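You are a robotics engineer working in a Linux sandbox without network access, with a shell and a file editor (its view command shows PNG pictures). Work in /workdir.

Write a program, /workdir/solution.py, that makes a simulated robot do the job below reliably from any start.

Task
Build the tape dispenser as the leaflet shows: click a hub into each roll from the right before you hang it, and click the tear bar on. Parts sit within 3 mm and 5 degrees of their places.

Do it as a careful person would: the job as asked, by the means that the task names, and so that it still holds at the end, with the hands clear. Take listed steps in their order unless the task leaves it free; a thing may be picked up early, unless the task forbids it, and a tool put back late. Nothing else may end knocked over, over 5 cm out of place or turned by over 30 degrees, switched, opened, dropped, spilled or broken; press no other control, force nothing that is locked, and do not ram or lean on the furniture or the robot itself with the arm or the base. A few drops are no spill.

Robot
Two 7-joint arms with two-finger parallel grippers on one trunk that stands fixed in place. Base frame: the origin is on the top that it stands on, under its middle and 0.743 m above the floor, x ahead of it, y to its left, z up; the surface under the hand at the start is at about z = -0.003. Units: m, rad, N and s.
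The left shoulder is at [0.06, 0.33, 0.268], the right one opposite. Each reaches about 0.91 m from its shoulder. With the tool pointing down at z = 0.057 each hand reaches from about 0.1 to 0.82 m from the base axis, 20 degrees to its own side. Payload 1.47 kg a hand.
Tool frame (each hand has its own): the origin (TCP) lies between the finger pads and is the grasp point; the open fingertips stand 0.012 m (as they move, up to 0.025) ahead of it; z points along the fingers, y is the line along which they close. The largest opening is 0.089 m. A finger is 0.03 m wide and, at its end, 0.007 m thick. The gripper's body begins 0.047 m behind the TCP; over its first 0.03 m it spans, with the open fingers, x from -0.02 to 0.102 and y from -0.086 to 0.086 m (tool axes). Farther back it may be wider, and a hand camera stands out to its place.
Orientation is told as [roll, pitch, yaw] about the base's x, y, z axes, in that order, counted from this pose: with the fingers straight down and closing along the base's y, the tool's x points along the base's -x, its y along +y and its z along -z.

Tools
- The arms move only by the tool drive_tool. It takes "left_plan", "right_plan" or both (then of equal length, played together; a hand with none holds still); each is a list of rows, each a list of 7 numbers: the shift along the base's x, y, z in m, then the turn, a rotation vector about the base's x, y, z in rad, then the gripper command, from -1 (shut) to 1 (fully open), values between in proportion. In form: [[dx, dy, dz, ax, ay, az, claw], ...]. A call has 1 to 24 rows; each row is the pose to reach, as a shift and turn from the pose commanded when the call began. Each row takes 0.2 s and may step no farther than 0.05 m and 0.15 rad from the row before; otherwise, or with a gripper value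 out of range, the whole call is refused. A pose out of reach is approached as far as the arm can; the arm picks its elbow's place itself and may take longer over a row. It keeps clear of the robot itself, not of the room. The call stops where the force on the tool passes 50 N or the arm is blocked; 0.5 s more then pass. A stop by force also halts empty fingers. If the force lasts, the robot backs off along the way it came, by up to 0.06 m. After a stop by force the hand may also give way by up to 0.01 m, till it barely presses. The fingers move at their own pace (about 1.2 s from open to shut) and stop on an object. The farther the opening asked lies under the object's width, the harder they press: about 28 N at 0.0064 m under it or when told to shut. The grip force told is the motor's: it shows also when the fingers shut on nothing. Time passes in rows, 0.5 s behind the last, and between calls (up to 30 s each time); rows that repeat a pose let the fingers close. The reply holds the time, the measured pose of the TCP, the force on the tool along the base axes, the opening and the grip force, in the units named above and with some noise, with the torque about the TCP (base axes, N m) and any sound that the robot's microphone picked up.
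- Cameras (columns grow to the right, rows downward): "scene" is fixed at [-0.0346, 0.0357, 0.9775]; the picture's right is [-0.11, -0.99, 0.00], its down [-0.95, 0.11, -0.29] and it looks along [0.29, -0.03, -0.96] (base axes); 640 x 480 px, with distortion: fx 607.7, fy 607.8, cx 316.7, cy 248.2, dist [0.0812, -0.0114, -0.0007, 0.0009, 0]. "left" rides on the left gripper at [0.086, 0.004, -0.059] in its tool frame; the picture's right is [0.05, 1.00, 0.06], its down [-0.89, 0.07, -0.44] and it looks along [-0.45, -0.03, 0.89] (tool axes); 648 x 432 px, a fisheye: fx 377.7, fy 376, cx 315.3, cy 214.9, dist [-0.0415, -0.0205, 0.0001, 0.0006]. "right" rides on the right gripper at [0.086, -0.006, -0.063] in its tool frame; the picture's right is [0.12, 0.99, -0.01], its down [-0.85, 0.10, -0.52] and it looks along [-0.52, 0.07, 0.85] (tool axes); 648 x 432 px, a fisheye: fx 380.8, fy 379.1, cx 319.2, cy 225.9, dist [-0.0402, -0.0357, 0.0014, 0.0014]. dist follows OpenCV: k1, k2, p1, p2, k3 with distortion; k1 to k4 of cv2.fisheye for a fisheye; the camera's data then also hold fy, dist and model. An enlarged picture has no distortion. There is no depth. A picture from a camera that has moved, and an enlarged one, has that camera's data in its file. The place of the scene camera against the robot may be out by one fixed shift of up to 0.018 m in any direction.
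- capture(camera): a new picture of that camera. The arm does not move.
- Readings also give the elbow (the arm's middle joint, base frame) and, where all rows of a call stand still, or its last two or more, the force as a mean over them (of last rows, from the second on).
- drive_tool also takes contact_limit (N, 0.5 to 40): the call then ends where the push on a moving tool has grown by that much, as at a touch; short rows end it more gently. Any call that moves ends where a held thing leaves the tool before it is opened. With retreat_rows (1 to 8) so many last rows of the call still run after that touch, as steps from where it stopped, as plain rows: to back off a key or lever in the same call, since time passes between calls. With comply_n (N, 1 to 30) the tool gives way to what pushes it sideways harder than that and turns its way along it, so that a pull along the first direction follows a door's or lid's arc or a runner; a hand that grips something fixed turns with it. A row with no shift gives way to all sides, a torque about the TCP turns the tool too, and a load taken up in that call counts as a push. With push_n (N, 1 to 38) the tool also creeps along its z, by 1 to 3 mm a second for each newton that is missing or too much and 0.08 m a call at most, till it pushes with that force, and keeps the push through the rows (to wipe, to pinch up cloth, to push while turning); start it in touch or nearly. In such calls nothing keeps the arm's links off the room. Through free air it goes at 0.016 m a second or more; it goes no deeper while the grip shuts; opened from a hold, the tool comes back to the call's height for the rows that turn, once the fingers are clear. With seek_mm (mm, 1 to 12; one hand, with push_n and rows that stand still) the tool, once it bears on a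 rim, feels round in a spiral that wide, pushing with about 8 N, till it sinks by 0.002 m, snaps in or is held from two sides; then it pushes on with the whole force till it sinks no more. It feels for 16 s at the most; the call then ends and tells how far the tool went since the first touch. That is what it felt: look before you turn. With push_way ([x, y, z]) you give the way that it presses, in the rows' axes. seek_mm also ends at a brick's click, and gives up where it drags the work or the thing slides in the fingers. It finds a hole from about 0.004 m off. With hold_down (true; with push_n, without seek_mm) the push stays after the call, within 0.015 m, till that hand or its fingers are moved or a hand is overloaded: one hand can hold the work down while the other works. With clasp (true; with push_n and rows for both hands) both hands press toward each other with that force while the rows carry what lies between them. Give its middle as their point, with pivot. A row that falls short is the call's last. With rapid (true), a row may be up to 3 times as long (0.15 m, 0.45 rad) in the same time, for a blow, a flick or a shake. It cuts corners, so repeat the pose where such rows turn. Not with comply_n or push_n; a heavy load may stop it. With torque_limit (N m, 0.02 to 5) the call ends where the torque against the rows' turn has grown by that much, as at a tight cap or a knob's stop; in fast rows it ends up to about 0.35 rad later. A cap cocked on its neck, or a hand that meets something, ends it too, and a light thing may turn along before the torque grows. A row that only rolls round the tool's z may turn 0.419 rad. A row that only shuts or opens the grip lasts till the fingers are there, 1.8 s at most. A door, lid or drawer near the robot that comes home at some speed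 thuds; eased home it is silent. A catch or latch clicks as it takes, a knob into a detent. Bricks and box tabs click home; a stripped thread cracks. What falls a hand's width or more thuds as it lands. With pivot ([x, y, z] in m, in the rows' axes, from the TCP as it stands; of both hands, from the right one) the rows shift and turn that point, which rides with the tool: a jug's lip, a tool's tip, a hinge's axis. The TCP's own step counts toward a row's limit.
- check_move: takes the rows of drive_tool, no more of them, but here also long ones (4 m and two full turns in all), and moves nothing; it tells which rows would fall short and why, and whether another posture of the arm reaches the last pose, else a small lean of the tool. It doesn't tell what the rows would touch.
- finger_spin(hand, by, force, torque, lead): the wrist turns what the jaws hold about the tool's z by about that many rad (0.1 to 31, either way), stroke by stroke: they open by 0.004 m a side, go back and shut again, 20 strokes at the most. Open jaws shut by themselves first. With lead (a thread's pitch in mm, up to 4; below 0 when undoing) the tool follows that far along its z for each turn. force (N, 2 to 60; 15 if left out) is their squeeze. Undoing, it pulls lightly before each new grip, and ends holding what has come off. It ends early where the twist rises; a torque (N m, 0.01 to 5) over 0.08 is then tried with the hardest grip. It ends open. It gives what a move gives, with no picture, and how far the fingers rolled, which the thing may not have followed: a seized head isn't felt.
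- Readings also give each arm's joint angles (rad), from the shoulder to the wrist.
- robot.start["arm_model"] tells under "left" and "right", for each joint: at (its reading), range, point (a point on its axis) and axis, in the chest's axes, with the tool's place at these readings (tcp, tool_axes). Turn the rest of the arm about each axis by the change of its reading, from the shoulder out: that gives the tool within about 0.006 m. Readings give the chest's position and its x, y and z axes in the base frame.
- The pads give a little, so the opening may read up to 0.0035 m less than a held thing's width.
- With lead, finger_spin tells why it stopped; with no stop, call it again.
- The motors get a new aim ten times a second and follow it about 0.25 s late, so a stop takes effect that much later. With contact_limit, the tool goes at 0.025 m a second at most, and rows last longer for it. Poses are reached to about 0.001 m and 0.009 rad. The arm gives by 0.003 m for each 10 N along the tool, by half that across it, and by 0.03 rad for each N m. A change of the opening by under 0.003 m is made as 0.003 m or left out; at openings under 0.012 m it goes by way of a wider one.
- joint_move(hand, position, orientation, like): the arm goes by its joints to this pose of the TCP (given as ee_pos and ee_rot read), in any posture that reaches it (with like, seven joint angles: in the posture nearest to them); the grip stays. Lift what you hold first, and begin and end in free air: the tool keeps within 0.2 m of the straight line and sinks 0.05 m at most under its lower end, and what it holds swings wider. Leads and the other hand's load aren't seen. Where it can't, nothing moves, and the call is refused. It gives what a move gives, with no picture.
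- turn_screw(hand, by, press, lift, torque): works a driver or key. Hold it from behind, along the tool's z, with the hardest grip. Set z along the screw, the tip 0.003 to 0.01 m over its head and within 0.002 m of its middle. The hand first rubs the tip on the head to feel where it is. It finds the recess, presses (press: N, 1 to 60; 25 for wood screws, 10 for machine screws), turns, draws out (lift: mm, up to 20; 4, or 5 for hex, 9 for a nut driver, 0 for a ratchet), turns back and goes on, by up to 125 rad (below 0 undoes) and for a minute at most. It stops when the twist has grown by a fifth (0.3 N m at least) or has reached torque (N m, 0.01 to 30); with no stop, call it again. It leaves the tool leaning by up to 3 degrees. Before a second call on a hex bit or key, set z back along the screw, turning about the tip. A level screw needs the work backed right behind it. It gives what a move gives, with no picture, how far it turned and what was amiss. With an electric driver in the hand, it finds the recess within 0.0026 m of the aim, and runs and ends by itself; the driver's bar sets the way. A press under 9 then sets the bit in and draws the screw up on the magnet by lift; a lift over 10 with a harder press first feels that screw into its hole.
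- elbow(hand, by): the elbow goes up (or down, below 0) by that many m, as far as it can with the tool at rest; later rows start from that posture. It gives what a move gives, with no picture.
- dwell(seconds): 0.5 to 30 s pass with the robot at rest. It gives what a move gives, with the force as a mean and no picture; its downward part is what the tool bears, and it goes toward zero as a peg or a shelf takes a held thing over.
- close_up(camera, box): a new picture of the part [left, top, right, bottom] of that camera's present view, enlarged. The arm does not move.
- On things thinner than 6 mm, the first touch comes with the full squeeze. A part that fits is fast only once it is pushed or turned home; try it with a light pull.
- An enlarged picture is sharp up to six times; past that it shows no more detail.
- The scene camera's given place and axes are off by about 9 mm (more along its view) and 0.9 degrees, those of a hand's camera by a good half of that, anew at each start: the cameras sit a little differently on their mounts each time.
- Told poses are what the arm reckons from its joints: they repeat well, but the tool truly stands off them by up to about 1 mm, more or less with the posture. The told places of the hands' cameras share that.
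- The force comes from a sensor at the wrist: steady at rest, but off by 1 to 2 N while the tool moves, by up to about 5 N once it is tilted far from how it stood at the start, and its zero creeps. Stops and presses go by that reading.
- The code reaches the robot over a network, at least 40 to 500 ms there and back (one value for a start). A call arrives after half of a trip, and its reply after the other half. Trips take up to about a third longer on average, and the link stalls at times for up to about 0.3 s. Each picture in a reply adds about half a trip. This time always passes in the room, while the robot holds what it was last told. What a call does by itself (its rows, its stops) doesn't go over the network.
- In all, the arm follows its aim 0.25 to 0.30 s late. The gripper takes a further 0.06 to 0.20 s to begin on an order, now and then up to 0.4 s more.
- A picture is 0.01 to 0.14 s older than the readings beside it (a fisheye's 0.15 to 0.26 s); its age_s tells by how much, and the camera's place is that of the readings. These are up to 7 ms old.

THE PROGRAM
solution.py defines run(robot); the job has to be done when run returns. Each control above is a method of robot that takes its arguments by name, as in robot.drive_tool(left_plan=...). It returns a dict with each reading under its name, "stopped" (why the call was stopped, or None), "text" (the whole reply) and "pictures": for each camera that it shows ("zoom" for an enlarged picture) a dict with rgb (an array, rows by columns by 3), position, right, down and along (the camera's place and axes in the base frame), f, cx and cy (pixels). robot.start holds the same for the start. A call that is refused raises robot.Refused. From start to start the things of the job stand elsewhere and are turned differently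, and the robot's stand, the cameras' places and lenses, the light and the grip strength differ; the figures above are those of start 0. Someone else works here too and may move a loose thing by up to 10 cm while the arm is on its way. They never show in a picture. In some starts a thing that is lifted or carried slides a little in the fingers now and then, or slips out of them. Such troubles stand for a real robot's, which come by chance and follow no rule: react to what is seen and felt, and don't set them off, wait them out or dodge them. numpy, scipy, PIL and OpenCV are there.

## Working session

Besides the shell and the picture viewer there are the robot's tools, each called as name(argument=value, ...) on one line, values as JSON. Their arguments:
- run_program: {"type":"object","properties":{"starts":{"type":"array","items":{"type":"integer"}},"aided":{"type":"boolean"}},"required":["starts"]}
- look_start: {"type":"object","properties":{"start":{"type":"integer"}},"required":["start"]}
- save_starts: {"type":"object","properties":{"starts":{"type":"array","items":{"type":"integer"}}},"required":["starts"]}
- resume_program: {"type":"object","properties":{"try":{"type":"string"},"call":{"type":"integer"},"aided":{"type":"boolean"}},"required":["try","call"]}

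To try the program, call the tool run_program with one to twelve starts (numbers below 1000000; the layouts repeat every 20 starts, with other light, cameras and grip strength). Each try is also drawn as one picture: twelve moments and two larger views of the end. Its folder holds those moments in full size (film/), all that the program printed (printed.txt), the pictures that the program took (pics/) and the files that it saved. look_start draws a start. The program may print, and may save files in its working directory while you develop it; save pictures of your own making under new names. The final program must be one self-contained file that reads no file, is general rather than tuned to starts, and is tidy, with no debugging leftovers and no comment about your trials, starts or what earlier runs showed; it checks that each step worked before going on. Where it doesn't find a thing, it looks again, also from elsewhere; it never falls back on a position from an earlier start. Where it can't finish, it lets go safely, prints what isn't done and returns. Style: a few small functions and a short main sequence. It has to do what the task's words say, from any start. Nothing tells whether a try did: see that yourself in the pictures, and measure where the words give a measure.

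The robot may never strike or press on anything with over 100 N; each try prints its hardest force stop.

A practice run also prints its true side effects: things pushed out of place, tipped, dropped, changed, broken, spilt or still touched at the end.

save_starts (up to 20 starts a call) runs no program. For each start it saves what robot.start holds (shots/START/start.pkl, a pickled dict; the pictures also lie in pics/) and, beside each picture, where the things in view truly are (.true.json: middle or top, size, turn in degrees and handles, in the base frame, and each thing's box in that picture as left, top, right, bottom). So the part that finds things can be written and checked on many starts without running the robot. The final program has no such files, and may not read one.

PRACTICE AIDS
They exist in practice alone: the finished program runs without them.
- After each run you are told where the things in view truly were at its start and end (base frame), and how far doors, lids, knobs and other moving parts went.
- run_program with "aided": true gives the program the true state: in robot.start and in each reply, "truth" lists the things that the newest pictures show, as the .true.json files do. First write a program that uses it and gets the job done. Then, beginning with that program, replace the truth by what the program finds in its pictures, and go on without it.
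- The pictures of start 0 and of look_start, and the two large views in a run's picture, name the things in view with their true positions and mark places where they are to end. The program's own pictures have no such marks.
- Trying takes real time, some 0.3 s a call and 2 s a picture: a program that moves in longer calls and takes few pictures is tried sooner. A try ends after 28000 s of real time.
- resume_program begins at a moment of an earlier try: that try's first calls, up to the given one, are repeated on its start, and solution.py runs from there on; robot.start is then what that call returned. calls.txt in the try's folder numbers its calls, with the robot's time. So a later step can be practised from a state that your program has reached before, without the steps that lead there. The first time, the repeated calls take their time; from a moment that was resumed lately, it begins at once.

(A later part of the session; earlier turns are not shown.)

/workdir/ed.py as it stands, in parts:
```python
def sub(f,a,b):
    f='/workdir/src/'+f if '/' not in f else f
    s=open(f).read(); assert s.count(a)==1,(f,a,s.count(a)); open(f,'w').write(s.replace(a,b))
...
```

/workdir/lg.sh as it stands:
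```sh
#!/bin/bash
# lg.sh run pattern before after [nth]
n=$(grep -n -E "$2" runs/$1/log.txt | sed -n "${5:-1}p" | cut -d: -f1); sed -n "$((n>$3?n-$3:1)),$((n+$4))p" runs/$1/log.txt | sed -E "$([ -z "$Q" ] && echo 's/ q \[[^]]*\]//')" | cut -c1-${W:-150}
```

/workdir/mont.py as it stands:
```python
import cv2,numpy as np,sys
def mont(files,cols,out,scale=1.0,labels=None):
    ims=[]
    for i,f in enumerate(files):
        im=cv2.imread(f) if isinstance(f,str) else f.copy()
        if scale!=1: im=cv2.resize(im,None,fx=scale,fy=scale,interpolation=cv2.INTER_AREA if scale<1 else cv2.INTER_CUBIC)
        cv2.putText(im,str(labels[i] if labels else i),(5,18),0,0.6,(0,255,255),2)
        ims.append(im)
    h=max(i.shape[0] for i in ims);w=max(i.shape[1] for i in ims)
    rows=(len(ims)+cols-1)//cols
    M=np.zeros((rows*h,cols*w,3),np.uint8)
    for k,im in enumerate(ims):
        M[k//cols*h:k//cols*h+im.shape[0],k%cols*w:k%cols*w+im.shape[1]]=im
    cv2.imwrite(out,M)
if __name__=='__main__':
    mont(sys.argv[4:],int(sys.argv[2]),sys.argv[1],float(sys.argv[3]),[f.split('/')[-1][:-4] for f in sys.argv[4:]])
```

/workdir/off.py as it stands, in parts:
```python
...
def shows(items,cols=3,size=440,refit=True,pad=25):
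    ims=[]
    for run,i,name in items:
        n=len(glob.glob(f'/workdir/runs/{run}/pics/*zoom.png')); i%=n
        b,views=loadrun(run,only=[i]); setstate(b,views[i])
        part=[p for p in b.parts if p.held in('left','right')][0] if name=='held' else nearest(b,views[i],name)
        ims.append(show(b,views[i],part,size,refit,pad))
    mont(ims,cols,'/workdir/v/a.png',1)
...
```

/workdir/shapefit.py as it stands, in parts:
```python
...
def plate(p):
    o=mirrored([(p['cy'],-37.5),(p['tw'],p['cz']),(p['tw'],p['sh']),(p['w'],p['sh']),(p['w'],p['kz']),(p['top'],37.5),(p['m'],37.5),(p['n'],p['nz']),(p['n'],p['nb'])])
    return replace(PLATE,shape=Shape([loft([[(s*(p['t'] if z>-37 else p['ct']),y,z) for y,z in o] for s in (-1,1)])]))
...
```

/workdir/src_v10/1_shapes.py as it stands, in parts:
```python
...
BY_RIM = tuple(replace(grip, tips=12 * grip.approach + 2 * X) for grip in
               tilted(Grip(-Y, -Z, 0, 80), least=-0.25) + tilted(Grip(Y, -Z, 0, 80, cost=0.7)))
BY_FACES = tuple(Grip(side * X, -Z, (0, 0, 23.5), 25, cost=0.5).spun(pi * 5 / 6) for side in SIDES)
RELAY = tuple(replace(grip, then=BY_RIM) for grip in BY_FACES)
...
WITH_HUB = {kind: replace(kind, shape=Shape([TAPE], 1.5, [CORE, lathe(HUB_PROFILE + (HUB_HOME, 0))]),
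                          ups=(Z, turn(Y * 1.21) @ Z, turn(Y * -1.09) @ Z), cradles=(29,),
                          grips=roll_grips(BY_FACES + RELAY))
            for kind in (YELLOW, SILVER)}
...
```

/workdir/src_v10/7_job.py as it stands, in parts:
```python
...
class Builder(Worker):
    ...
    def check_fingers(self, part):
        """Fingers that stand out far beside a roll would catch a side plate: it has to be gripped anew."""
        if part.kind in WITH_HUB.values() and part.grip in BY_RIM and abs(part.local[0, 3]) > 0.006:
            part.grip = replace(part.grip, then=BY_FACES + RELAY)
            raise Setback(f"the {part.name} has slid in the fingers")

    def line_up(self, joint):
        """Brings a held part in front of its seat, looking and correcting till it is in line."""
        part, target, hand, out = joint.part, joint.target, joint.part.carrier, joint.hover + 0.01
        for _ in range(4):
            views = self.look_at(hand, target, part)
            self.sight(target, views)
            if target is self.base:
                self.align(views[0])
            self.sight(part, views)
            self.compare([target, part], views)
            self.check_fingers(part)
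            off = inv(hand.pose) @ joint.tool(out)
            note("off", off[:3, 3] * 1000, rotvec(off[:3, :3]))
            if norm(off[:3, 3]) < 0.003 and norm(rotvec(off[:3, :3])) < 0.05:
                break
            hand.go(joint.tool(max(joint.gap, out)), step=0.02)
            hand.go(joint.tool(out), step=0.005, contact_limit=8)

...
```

```bash
cd /workdir && W=200 ./lg.sh 048_start447 "not in the hand" 30 40
```

```text
chose 1.8 left [0.34 0.15 0.216] [-0.323 0.172 0] -1.64
  #362 l 699.3 [339.5 150.6 216.6] [-0.159 -0.328 -1.61] F [-0.5, 0.3, -1.0] w 74 
  #363 l 700.3 [339.5 149.9 216.2] [-0.159 -0.328 -1.61] F [-0.4, 0.2, -1.0] w 74 
  #364 r 703.1 [299.3 -346.7 143.2] [0.351 0.005 1.48] F [0.0, -0.2, 0.0] w 54 
  view 90 right
confirm hub [0.805] [280] [0.042 1.65 -0.366 8.32 23.6 -3.12]
  #366 r 704.4 [243.8 -341.8 163.7] [0.349 0.005 1.48] F [0.0, -0.4, -0.1] w 54 
  #367 r 708.5 [243.6 -340.1 82.4] [0.351 0.005 1.48] F [0.0, -0.5, -0.1] w 54 {'contact_limit': 12}
  view 91 right
confirm hub [0.813 0.767] [279 254] [-0.255 -0.352 0.569 2.3 35.2 0.639]
  #369 r 709.8 [240.2 -340.5 75.6] [0.349 0.004 1.48] F [0.1, -0.3, 0.1] w 54 {'contact_limit': 8}
  #370 r 711 [241.7 -339.8 75.5] [0.356 -0.002 1.48] F [0.0, -0.4, -0.1] w 54 {'contact_limit': 8}
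  #371 r 712.2 [241.3 -340.5 75.1] [0.346 -0.005 1.47] F [0.1, -0.5, -0.1] w 54 {'contact_limit': 8}
  #372 r 713.4 [241.3 -340.5 74.8] [0.351 0.002 1.48] F [0.0, -0.3, -0.1] w 54 {'contact_limit': 8}
  #373 r 716 [229.6 -339.2 42.7] [0.351 0.002 1.48] F [0.0, -0.3, -0.1] w 54 {'contact_limit': 6}
  #374 r 717.9 [229.8 -339.2 42.9] [0.347 -0.002 1.48] F [0.0, -0.6, 0.1] w 44.4 
  #375 r 719.3 [229.9 -338.9 68.3] [0.347 -0.002 1.48] F [0.2, -0.5, -0.4] w 44.4 
chose 3.52 right [0.312 -0.147 0.235] [1.21 0.524 -0] -0.001
  #376 r 723.2 [268.9 -246.7 199.6] [0.73 -0.094 0.733] F [0.1, -0.2, 0.2] w 44.8 
  #377 r 726.6 [312.2 -146.5 236.1] [1.29 0.398 0.298] F [0.0, -0.7, 0.3] w 44.8 
  #378 l 730 [339.7 89 208.9] [-0.667 -0.426 -0.45] F [-1.2, 0.4, -1.3] w 74 
  #379 l 733.4 [339 23 201.2] [-1.27 0.321 0.286] F [-1.5, 0.8, -1.2] w 74 
  #380 l 734.6 [339.7 18.7 200.8] [-1.31 0.393 0.297] F [-1.5, 0.8, -1.0] w 74 
  #381 r 735.8 [285 -84.7 218.1] [1.29 0.398 0.298] F [0.0, -0.4, 0.3] w 44.8 
  #382 l 737.3 [352 -47.6 183.3] [-1.3 0.393 0.297] F [-1.5, 0.8, -1.0] w 74 
  view 92 left
  view 93 right
fits yellow roll [0.167]
fits yellow roll [0.227 0.121 0.113 0.167 0.174 0.15]
hold yellow roll 0.167 0.227 [0.882 -0.13 -0.237] [0.043 -0.017 0.032] [-0.933 -0.13 2.55]
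PRINT Setback: the yellow roll is not in the hand as it should be.
  #385 l 739.6 [352.1 -47.2 183.3] [-1.3 0.393 0.297] F [-1.5, 0.8, -1.1] w 74 
  #386 r 740.8 [285.2 -84.9 218.2] [1.29 0.398 0.298] F [-0.1, -0.4, 0.3] w 44.8 
  #387 l 742.3 [339.4 18.5 201.3] [-1.3 0.393 0.297] F [-1.6, 0.7, -1.2] w 74 
  #388 r 743.9 [311.9 -146.7 235.3] [1.29 0.398 0.298] F [-0.1, -0.5, 0.3] w 44.8 
chose 4.73 right [0.39 -0.36 0.376] [0.401 0.058 -0] 2.26
  #389 r 748.3 [350 -249.6 303.6] [0.721 -0.541 0.881] F [0.0, -0.1, 0.3] w 44.8 
  #390 r 751.7 [390.8 -359.6 376.7] [-0.223 -0.344 2.29] F [0.0, 0.1, -0.1] w 44.8 
  #391 r 752.6 [389.9 -359.5 376.7] [-0.223 -0.346 2.29] F [0.0, -0.1, -0.1] w 44.8 
  #392 l 756 [412 38.5 189.4] [-0.672 -0.377 -0.246] F [-1.2, 0.5, -1.2] w 74 
  #393 l 759.4 [282.7 -145.9 177.6] [0.005 -0.131 -1.43] F [-0.4, 0.0, -1.0] w 73.6 
  #394 l 761 [235.2 -205.8 175] [-0.002 -0.002 -1.66] F [-0.4, 0.3, -0.9] w 73.6 
  #395 l 766.4 [234.7 -206 78.5] [-0.003 0 -1.66] F [-0.4, 0.7, -1.2] w 73.6 {'contact_limit': 5}
KEYS {'stopped in row 3 (left hand)': "the force on the tool changed by as much as was asked; the commanded pose now lies on the row's line, as far along as the tool got"}
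  #396 l 767.5 [235.3 -205.8 76.7] [-0.002 -0.002 -1.66] F [-0.3, 0.3, 0.1] w 74 {'contact_limit': 5} stopped in row 3 (left hand): the force on the tool changed by as much as was asked; the commanded
  #397 l 769 [235.3 -205.9 76.7] [-0.002 -0.002 -1.66] F [-0.4, -0.1, 0.2] w 84 
  #398 l 770.6 [234.9 -205.7 147.2] [-0.002 -0.002 -1.66] F [-0.5, 0.0, 0.1] w 84 
STEP hub of the yellow roll
chose 2.04 left [0.29 -0.13 0.296] [-0.013 0.107 0] -1.62
chose 3.94 right [0.39 -0.36 0.376] [0.517 0.003 -0] 2.92
  #399 r 774.1 [390.1 -359.9 376.1] [-0.511 -0.115 2.94] F [0.1, -0.1, 0.4] w 44.8 
  #400 l 776.5 [289.4 -130 296] [-0.107 -0.017 -1.61] F [-0.4, 0.0, 0.0] w 84 
  view 94 left
chose 2.17 left [0.39 -0.06 0.296] [-0.115 0.269 0] -1.68
  #402 l 778.8 [390.1 -59.9 296.3] [-0.255 -0.143 -1.66] F [-0.4, 0.1, 0.0] w 84 
  view 95 left
fits yellow roll [0.927 0.93 0.923 0.312 0.924 0.322 0.347 0.926]
  view 96 left
confirm yellow roll [0.89 0.91 0.914] [312 312 312] [0.076 0.487 -0.014 14.1 37.4 -2.35]
confirm yellow roll [0.893 0.907 0.914] [312 318 318] [2.41 4.62 3.84 -5.98 3.5 35.1]
confirm yellow roll [0.893 0.91 0.915] [312 318 318] [-1.08 1.13 3.85 -6.38 2.6 -88.4]
confirm yellow roll [0.895 0.91 0.915] [310 315 315] [9.35 4.56 3.77 -8.47 -19.6 42.7]
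confirm yellow roll [0.904 0.904 0.773] [311 319 319] [-2.1 9.36 1.71 -8.82 -139.4 -208.3]
confirm yellow roll [0.89 0.903 0.913] [310 313 313] [0.098 0.509 0.006 14.4 37.3 -1.7]
found yellow roll [0.238 -0.207 0.045] [-0.006 0.066 0.998]
chose 1.66 left [0.238 -0.204 0.048] [-0.006 0.001 0] 1.49
  #405 l 786.1 [390 -60 296.3] [-0.255 -0.143 -1.66] F [-0.4, 0.0, -0.1] w 88.8 
chose 3.48 right [0.44 -0.36 0.376] [0.505 0.073 -0] 2.93
  #406 r 788.3 [440.2 -359.8 376.2] [-0.492 -0.171 2.96] F [0.0, -0.2, 0.3] w 44.8 
  #407 l 791.9 [348.3 -127.3 226.9] [0.052 -0.152 -3.08] F [-0.5, 0.3, 0.0] w 88.8 
  #408 l 795.2 [304 -199.1 154.4] [0.021 0.011 1.71] F [-0.5, 0.1, 0.1] w 88.8 
```

```bash
cd /workdir && cat off.py; sed -n 1,140p src/2_vision.py
```

```text
"""offline harness"""
import os; os.environ['OMP_NUM_THREADS']='1'; os.environ['OPENBLAS_NUM_THREADS']='1'
import glob,pickle,json,sys,time,types
import numpy as np, cv2
cv2.setNumThreads(1)
np.set_printoptions(precision=3,suppress=True,linewidth=200)
src=''.join(open(f).read() for f in sorted(glob.glob('/workdir/src/[1-9]_*.py')))
open('/tmp/sol_off.py','w').write(src)
sys.path.insert(0,'/tmp')
import sol_off as S
from sol_off import *
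from mont import mont
def fmt(v):
    if isinstance(v,(float,np.floating)): return f"{v:.3f}"
    if isinstance(v,(np.ndarray,list,tuple)): return "["+" ".join(fmt(x) for x in v)+"]"
    return str(v)
QUIET=[False]
S.note=lambda *a: None if QUIET[0] else print(' '.join(fmt(v) for v in a))
class FakeRobot:
    def __init__(s,n): s.start=pickle.load(open(f'/workdir/shots/{n%20}/start.pkl','rb'))
def truth(n):
    T={}
    for f in glob.glob(f'/workdir/shots/{n}/pics/*.true.json'):
        for t in json.load(open(f))['things']: T[(t['name'],tuple(t['centre']) if 'centre' in t else None)]=t
    return list(T.values())
def loadrun(run,told=False,only=None):
    n=int(run.split('start')[1]); b=Bench(FakeRobot(n))
    V=pickle.load(open(f'/workdir/runs/{run}/views.pkl','rb'))
    files=sorted(glob.glob(f'/workdir/runs/{run}/pics/*zoom.png'))
    views=[]
    for i,(v,f) in enumerate(zip(V,files)):
        h=b.left if v['hand']=='left' else b.right
        h.told_mount=v['told']; h.balance=v.get('balance',1.0); h.mount=v['told'] if told else v['mount']
        if only is not None and i not in only: views.append(None); continue
        h.reply=dict(h.reply); h.reply[h.name+'_width']=v['opening']
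        w=View(dict(v['pic'],rgb=cv2.imread(f)[...,::-1]),h); w.grippers=v.get('grippers') or [apply(w.tool,gripper(round(v['opening']/MM)).triangles)]; w.rec=v; w.index=i
        views.append(w)
    return b,views
def setstate(b,view):
    K=[BASE,LEAFLET,PLATE,ROLLER,BAR,HUB,YELLOW,SILVER,*WITH_HUB.values()]; P=[]
    for name,k,scale,po,carrier in view.rec['state']: p=Part(K[k]); p.scale=scale; p.put(po); p.held=carrier; P.append(p)
    b.base,b.leaflet,*b.parts=P; b.room=view.rec.get('room')
def draw(view,items,up=1,screens=None):
    """items: (shape,to_camera)"""
    im=np.uint8(np.clip(view.image,0,255))[...,::-1].copy()
    im=np.uint8(255*(im/255)**0.7)
    if up!=1: im=cv2.resize(im,None,fx=up,fy=up,interpolation=cv2.INTER_CUBIC)
    for shape,tc in items:
        _,px,nr,rim=outline(view,shape,tc,np.zeros((0,3,3)) if screens is None else screens)
        for p,n,r in zip(px,nr,rim):
            q=(p+.5)*up-.5
            cv2.circle(im,tuple(np.int32(q*16)),10,(0,255,0) if r else (255,0,255),-1,cv2.LINE_AA,4)
    return im
def drawall(b,view,up=1):
    return draw(view,[(p.kind.shape,view.from_world@p.sized()) for p in b.known()],up)
def load6(n):
    import dat
    L,T=dat.load(f'006_start{n}'); b=Bench(FakeRobot(n)); views=[]
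    for e in L:
        h=b.left if e['hand']=='left' else b.right
        h.reply=dict(h.reply); h.reply[h.name+'_width']=e['width']
        w=View(e['pic'],h); w.grippers=[apply(w.tool,gripper(round(e['width']/MM)).triangles)]; w.tag=e['tag']; w.width=e['width']; views.append(w)
    return b,views
def true_scale(T): return np.mean([x['size'][2]/.162 for x in T if 'roller' in x['name']]+[x['size'][0]/.18 for x in T if 'base' in x['name']]+[x['size'][0]/.15 for x in T if 'bar' in x['name']])
def show(b,view,part,size=440,refit=True,pad=25):
    g=b.guess(part); shape=part.kind.shape
    if refit: b.fit({part:g},[view])
    others=[apply(t.sized(),t.kind.shape.triangles) for t in b.known(part)]
    s=Sight(view,part.kind,Guess(view.from_world,0,0),g,pose(),apply(view.from_world,np.vstack(view.grippers+others))); tc=s.to_camera()
    sc=agreement(s.support())
    ch,px,nr,rim=outline(view,shape,tc,s.screens)
    allpx=view.pixels(apply(tc,shape.corners)); lo,hi=allpx.min(0)-pad,allpx.max(0)+pad; k=size/(hi-lo).max(); lo=(lo+hi)/2-size/k/2
    im=cv2.warpAffine(np.uint8(255*(view.image[...,::-1]/255)**0.7),np.array([[k,0,-lo[0]*k],[0,k,-lo[1]*k]]),(size,size),flags=cv2.INTER_CUBIC)
    if len(ch):
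        off,cl=view.edges_near(px,nr,4); close=(abs(off)<max(1.0,0.8*MM*view.focal/norm(tc[:3,3])))&(cl>0.15)
        col=view.mask(part.kind.colour)[view.cells(px-2.5*nr)]|shape.trim[ch]
        for p,r,c,o in zip(px,rim,close,col):
            cv2.circle(im,tuple(np.int32((p-lo)*k*16)),20 if r else 6,((0,255,0) if o else (255,128,0)) if c else (0,255,255),-1,cv2.LINE_AA,4)
    cv2.putText(im,f'v{view.index} {sc:.2f}',(5,size-8),0,0.6,(255,255,255),2)
    return im
def nearest(b,view,name):
    return min([p for p in b.known() if name in p.name],key=lambda p:norm(view.pixels(apply(view.from_world,p.pose[:3,3]))-view.size/2))
def shows(items,cols=3,size=440,refit=True,pad=25):
    ims=[]
    for run,i,name in items:
        n=len(glob.glob(f'/workdir/runs/{run}/pics/*zoom.png')); i%=n
        b,views=loadrun(run,only=[i]); setstate(b,views[i])
        part=[p for p in b.parts if p.held in('left','right')][0] if name=='held' else nearest(b,views[i],name)
        ims.append(show(b,views[i],part,size,refit,pad))
    mont(ims,cols,'/workdir/v/a.png',1)
def sethand(view):
    h=view.hand; h.reply=dict(h.reply); h.reply[h.name+'_ee_pos']=view.tool[:3,3]; h.reply[h.name+'_ee_rot']=Rotation.from_matrix(view.tool[:3,:3]@DOWN).as_euler('xyz'); h.reply[h.name+'_width']=view.rec['opening']
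def worker(run,idx):
    b,views=loadrun(run,only=idx); b.__class__=Builder; views=[views[i] for i in idx]
    setstate(b,views[-1])
    for v in views: sethand(v)
    for p in b.parts:
        if p.held: p.put(p.pose,{'left':b.left,'right':b.right,'base':b.base}[p.held])
    return b,views
def raw(items,cols=3,size=440,gamma=0.6):
    ims=[]
    for run,i in items:
        im=cv2.imread(sorted(glob.glob(f'/workdir/runs/{run}/pics/*zoom.png'))[i]); k=size/max(im.shape[:2])
        ims.append(cv2.resize(np.uint8(255*(im/255)**gamma),None,fx=k,fy=k,interpolation=cv2.INTER_AREA))
    mont(ims,cols,'/workdir/v/a.png',1,[i for _,i in items])
# ---------------------------------------------------------------- seeing

def colour_mask(image, colour):
    hue, saturation, value = cv2.split(cv2.cvtColor(image, cv2.COLOR_RGB2HSV))
    usual = np.median(value)
    if colour == "red":
        return ((hue > 325) | (hue < 22)) & (saturation > 0.42) & (value > 12)
    if colour == "blue":
        return (hue > 195) & (hue < 250) & (saturation > 0.35) & (value > 25)
    if colour == "yellow":
        return (hue > 42) & (hue < 85) & (saturation > 0.4) & (value > 35)
    if colour == "black":
        return value < 0.45 * usual
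    if colour == "dark":
        return (value < 1.5 * usual) & ((saturation < 0.4) | (value < 30))
    if colour == "grey":
        return (saturation < 0.4) & (value > 0.6 * usual)
    return value >= 0


class View:
    """An enlarged picture of a hand camera, with the hand's state when it was taken."""

    def __init__(self, picture, hand):
        self.image = cv2.GaussianBlur(np.float32(picture["rgb"]), (0, 0), 0.9)
        self.focal = picture["f"]
        self.centre = np.array([picture["cx"], picture["cy"]]) - 0.5
        self.size = np.array(self.image.shape[1::-1])
        self.hand = hand
        self.tool = camera_pose(picture) @ inv(hand.told_mount)
        self.grippers = [apply(each.pose, gripper(round(each.opening / MM)).triangles)
                         for each in (hand, hand.mate)]
        self.masks = {}

    @property
    def from_world(self):
        return inv(self.tool @ self.hand.mount)

    def pixels(self, points):
        return points[..., :2] / np.maximum(points[..., 2:], 0.002) * self.focal + self.centre

    def cells(self, pixels):
        cells = np.clip(pixels + 0.5, 0, self.size - 1).astype(int)
        return cells[..., 1], cells[..., 0]

    def mask(self, colour):
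        if colour not in self.masks:
            self.masks[colour] = colour_mask(self.image * self.hand.balance, colour)
        return self.masks[colour]

    def blind(self, screens=()):
        """Where the hands or these other things fill the picture, and the picture's border."""
        blind = np.pad(np.zeros(self.size[::-1] - 2, np.uint8), 1, constant_values=1)
        for triangle in apply(self.from_world, np.vstack([*self.grippers, *screens])):
            if triangle[:, 2].min() > 0.025 and np.linalg.det(triangle) < 0:
                cv2.fillConvexPoly(blind, np.int32(self.pixels(triangle)), 1)
        return blind > 0

    def borders(self, colour):
        """For 16 outward directions: how far each pixel is from an edge with the colour inside."""
        bright = np.sqrt(self.image * 255)
        du, dv = (cv2.Sobel(bright, cv2.CV_32F, *order) for order in ((1, 0), (0, 1)))
        rows, columns = np.nonzero(cv2.Canny(np.uint8(bright), 18, 36, L2gradient=True))
        du, dv = du[rows, columns], dv[rows, columns]
        angle = np.arctan2(2 * (du * dv).sum(1), (du * du - dv * dv).sum(1)) / 2
        maps = []
        for way in np.arange(16) * pi / 8:
            inside = self.cells(np.c_[columns - 2.5 * np.cos(way), rows - 2.5 * np.sin(way)])
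            chosen = (abs(np.sin(angle - way)) < 0.35) & self.mask(colour)[inside]
            blank = np.ones(self.image.shape[:2], np.uint8)
            blank[rows[chosen], columns[chosen]] = 0
            maps.append(np.float16(np.minimum(cv2.distanceTransform(blank, cv2.DIST_L2, 3), 1000)))
        return np.array(maps)

    def edges_near(self, pixels, normals, reach, colour="any", bonus=0):
        """Offset along each normal to the likeliest edge, and how clear that edge is.
        Edges at which the colour ends count for more, by the bonus."""
        steps = np.arange(-int(reach) - 2, int(reach) + 3)
        lines = pixels[:, None] + steps[:, None] * normals[:, None]
        sideways = (normals[:, ::-1] * (1, -1))[:, None]
        profile = sum(cv2.remap(self.image, np.float32(lines + side * sideways), None, cv2.INTER_LINEAR,
                                borderMode=cv2.BORDER_REPLICATE) for side in (-2, 0, 2)) / 3
        slope = norm(profile[:, 2:] - profile[:, :-2], axis=2)
        before, here, after = slope[:, :-2], slope[:, 1:-1], slope[:, 2:]
        contrast = here ** 2 / (profile[:, 2:-2].mean(2) + 10)
        clarity = ((here >= before) & (here > after) & (contrast > 0.1)) * contrast / (contrast + 1)
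        coloured = self.mask(colour)[self.cells(lines)]
        clarity *= 1 + bonus * (coloured[:, :-4] & ~coloured[:, 4:])
        best = np.arange(len(pixels)), (clarity * np.exp(-(steps[2:-2] / reach) ** 2)).argmax(1)
        fraction = 0.5 * (before - after)[best] / np.minimum((before - 2 * here + after)[best], -1e-6)
        return steps[2:-2][best[1]] + np.clip(fraction, -1, 1), clarity[best]


def camera_pose(picture):
    axes = np.c_[picture["right"], picture["down"], picture["along"]]
    return pose(picture["position"], turn(rotvec(axes)))


def hidden(points, triangles):
    """Which points lie behind one of the triangles, all in the camera's frame."""
    facing = inv(triangles[np.linalg.det(triangles) < -1e-13]).transpose(0, 2, 1)
    shares = (np.float32(facing).reshape(-1, 3) @ np.float32(points).T).reshape(len(facing), 3, -1)
    return ((shares.min(1) > 0) & (shares.sum(1) > 1.004)).any(0)


def outline(view, shape, to_camera, screens=None):
    """Which of a shape's edge points face the camera, their pixels and normals, and which of them
    lie on its rim. With screens (triangles), only those that the picture really shows."""
    eye = shape.points - inv(to_camera)[:3, 3]
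    left, right = (np.einsum("ij,ij->i", normals, eye) < 0 for normals in (shape.left, shape.right))
    chosen = np.flatnonzero((left != right) | (left & shape.sharp))
    if screens is not None:
        points = apply(to_camera, shape.points[chosen])
        inside = (abs(view.pixels(points) - view.size / 2) < view.size / 2 - 5).all(1)
        chosen = chosen[inside & ~hidden(points, np.vstack([apply(to_camera, shape.triangles), screens]))]
    points = shape.points[chosen]
    pixels = view.pixels(apply(to_camera, points))
    ways = view.pixels(apply(to_camera, points + MM * shape.ways[chosen])) - pixels
    normals = ways[:, ::-1] * (-1, 1) / (norm(ways, axis=1, keepdims=True) + 1e-12)
    return chosen, pixels, normals * np.where(left[chosen], 1, -1)[:, None], (left != right)[chosen]


class Guess:
    """A pose to be refined, and how far its shift, turn and size may be off."""

    def __init__(self, first, shift, angle, size=()):
        self.first = first
        self.spread = np.r_[np.ones(3) * shift, np.ones(3) * angle, size] + 1e-7
        self.change = np.zeros(len(self.spread))

    def pose(self, extra=0):
        change = self.change + extra
        return pose(self.first[:3, 3] + change[:3],
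                    turn(change[3:6]) @ self.first[:3, :3] * (1 + change[6:].sum()))


@dataclass
class Sight:
    """A thing in one picture, with the guesses that lead from its frame to the camera's."""
    view: View
```

```bash
cd /workdir && rm -f v/a.png && python3 - <<'E'
from off import *
shows([('048_start447',92,'yellow'),('048_start447',93,'yellow')],cols=2,size=600,refit=False,pad=60)
E
```

```text
(no output)
```

View /workdir/v/a.png

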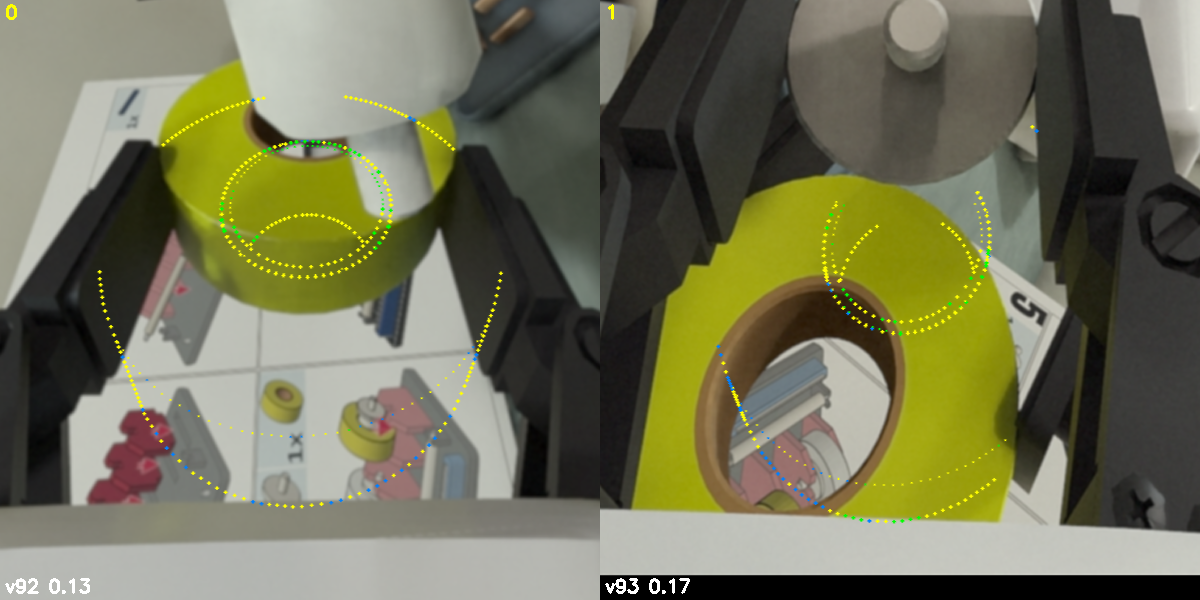

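```bash
cd /workdir && python3 - <<'E'
from ed import *
f='src/7_job.py'
sub(f,'''        """Fingers that stand out far beside a roll would catch a side plate: it has to be gripped anew."""
        if part.kind in WITH_HUB.values() and part.grip in BY_RIM and abs(part.local[0, 3]) > 0.006:
            part.grip = replace(part.grip, then=BY_FACES + RELAY)
''','''        """A roll that has slid aside has to be gripped anew. Else its hub would press it out of the fingers,
        or the fingers would catch a side plate."""
        if part.grip in BY_RIM and abs(part.local[0, 3]) > 0.006:
            part.grip = replace(part.grip, then=BY_FACES + RELAY) if part.kind in WITH_HUB.values() else None
''')
sub(f,'''            self.check_fingers(part)
''','''            self.check_fingers(part if target is self.base else target)
''')
E
grep -n "class Grip" -B1 -A10 src/1_shapes.py; ./build.sh; grep -h "^hold .* roll" runs/04[568]*/log.txt | awk -F'[][]' '{print $6}' | awk '{printf "%s ", $1}'
```

```text
200-@dataclass(eq=False)
201:class Grip:
202-    """A way to hold a part, in the part's frame."""
203-    closing: np.ndarray
204-    approach: np.ndarray
205-    tips: tuple          # the point between the fingertips
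206-    width: float
207-    gap: float = 5       # room left by each finger on the way in
208-    cost: float = 0
209-    then: tuple = ()     # if it is unfit for setting the part in: the other hand's grips for taking over
210-
211-    @property
-2.3 -3.36 10 9.78 12.3 12.7 3.31 3.29 1.06 1.32 1.28 1.28 1.55 1.54 2.64 2.55 -1.83 -1.99 -2.06 -2.41 0.354 1.68 1.65 2.56 2.87 -2.78 -2.77 0.651 0.698 0.594 0.724 1.59 1.28 1.19 1.32 1.19 1.34 1.68 1.95 -0.014 0.147 -1.75 -1.55 -1.89 -2.24 -2.04 -2.14 -1.42 -1.66 1.55 1.46 -3.02 -2.72 -2.87 -2.56 -2.86 -2.79 -2.41 -2.39 0.905 1.39 -2.26 -2.17 -2.64 -2.61 2.07 2.43 2.76 3.01 3.05 3.06 2.63 2.46 1.06 1.74 -2.25 -1.95 -2.25 -2.11 0.487 -1.78 -1.28 -1.51 -1.66 0.588 0.066 -3.03 -2.76 -2.82 -2.53 -3.31 -3.26 -2.72 -2.75 -2.77 -3.03 1.12 0.704 -0.316 -1.97 -1.78 -3.34 -3.59 -3.54 -3.15 -3.02 -3.59 -3.45 -3.4 -3.93 -3.27 1.23 0.697 -1.53 -1.82 -1.45 -1.47 -1.2 -1.36 -1.23 1.59 1.56 1.03 1.53 1.5 1.64 -0.491 -1.78 -1.54 -1.89 -1.87 -7.85 -7.97 -7.77 -7.99 -7.61 -7.63 0.451 0.842 1.73 1.45 -2.61 -2.51 -2.73 -2.57 -3.1 -3.03 -3.65 -2.85 0.318 0.483 -2.15 -2.17 -2.92 -2.88 -4.02 -3.85 -4.27 -4.01 0.843 1.02 -2.64 -2.47 -3.1 -2.74 -1.24 -1.02 5.28 5.36 1.41 1.68 -2.04 -2.11 -2.62 -2.57 -2.82 -2.66 -3.12 -2.98 -2.79 -3 -2.54 -0.547 -0.111 -2.65 -2.57 -2.68 -2.31 0.688 0.753 4.01 4.25 1.18 1.11 -2.68 -2.84 -2.53 -2.74 1.14 1.3 1.24 1.63 0.169 0.456 1.57 1.79 2.18 1.89 1.1 1.07 1.2 0.588 0.971 2.19 -2.32 -2.72 -2.63 -2.82 8.34 8.17 7.74 8.28 0.551 0.158 1.62 2.07 0.427 -2.13 -1.99 -2.83 -2.7 -2.57 -2.29 -2.37 -2.34 -2.33 -2.33 -2.33 -2.9 -2.99 0.133 0.017 -2.63 -2.58 -2.38 -2.34 -2.33 -2.26 -3.52 -3.94 -3.93 -3.36 -3.81 1.51 1.37 2.47 2.39 2.87 2.81 1.05 0.985 3.15 3.23 0.723 0.598 -3.03 -2.8 -2.84 -2.83 1.8 2.22 2.27 2.22 2.49 2.53 2.51 0.316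 0.435 -2.56 -2.67 -6.66 -6.11 -0.232 -0.5 -0.487 -0.933 1.46 1.35 1.32 1.75 1.7 
```

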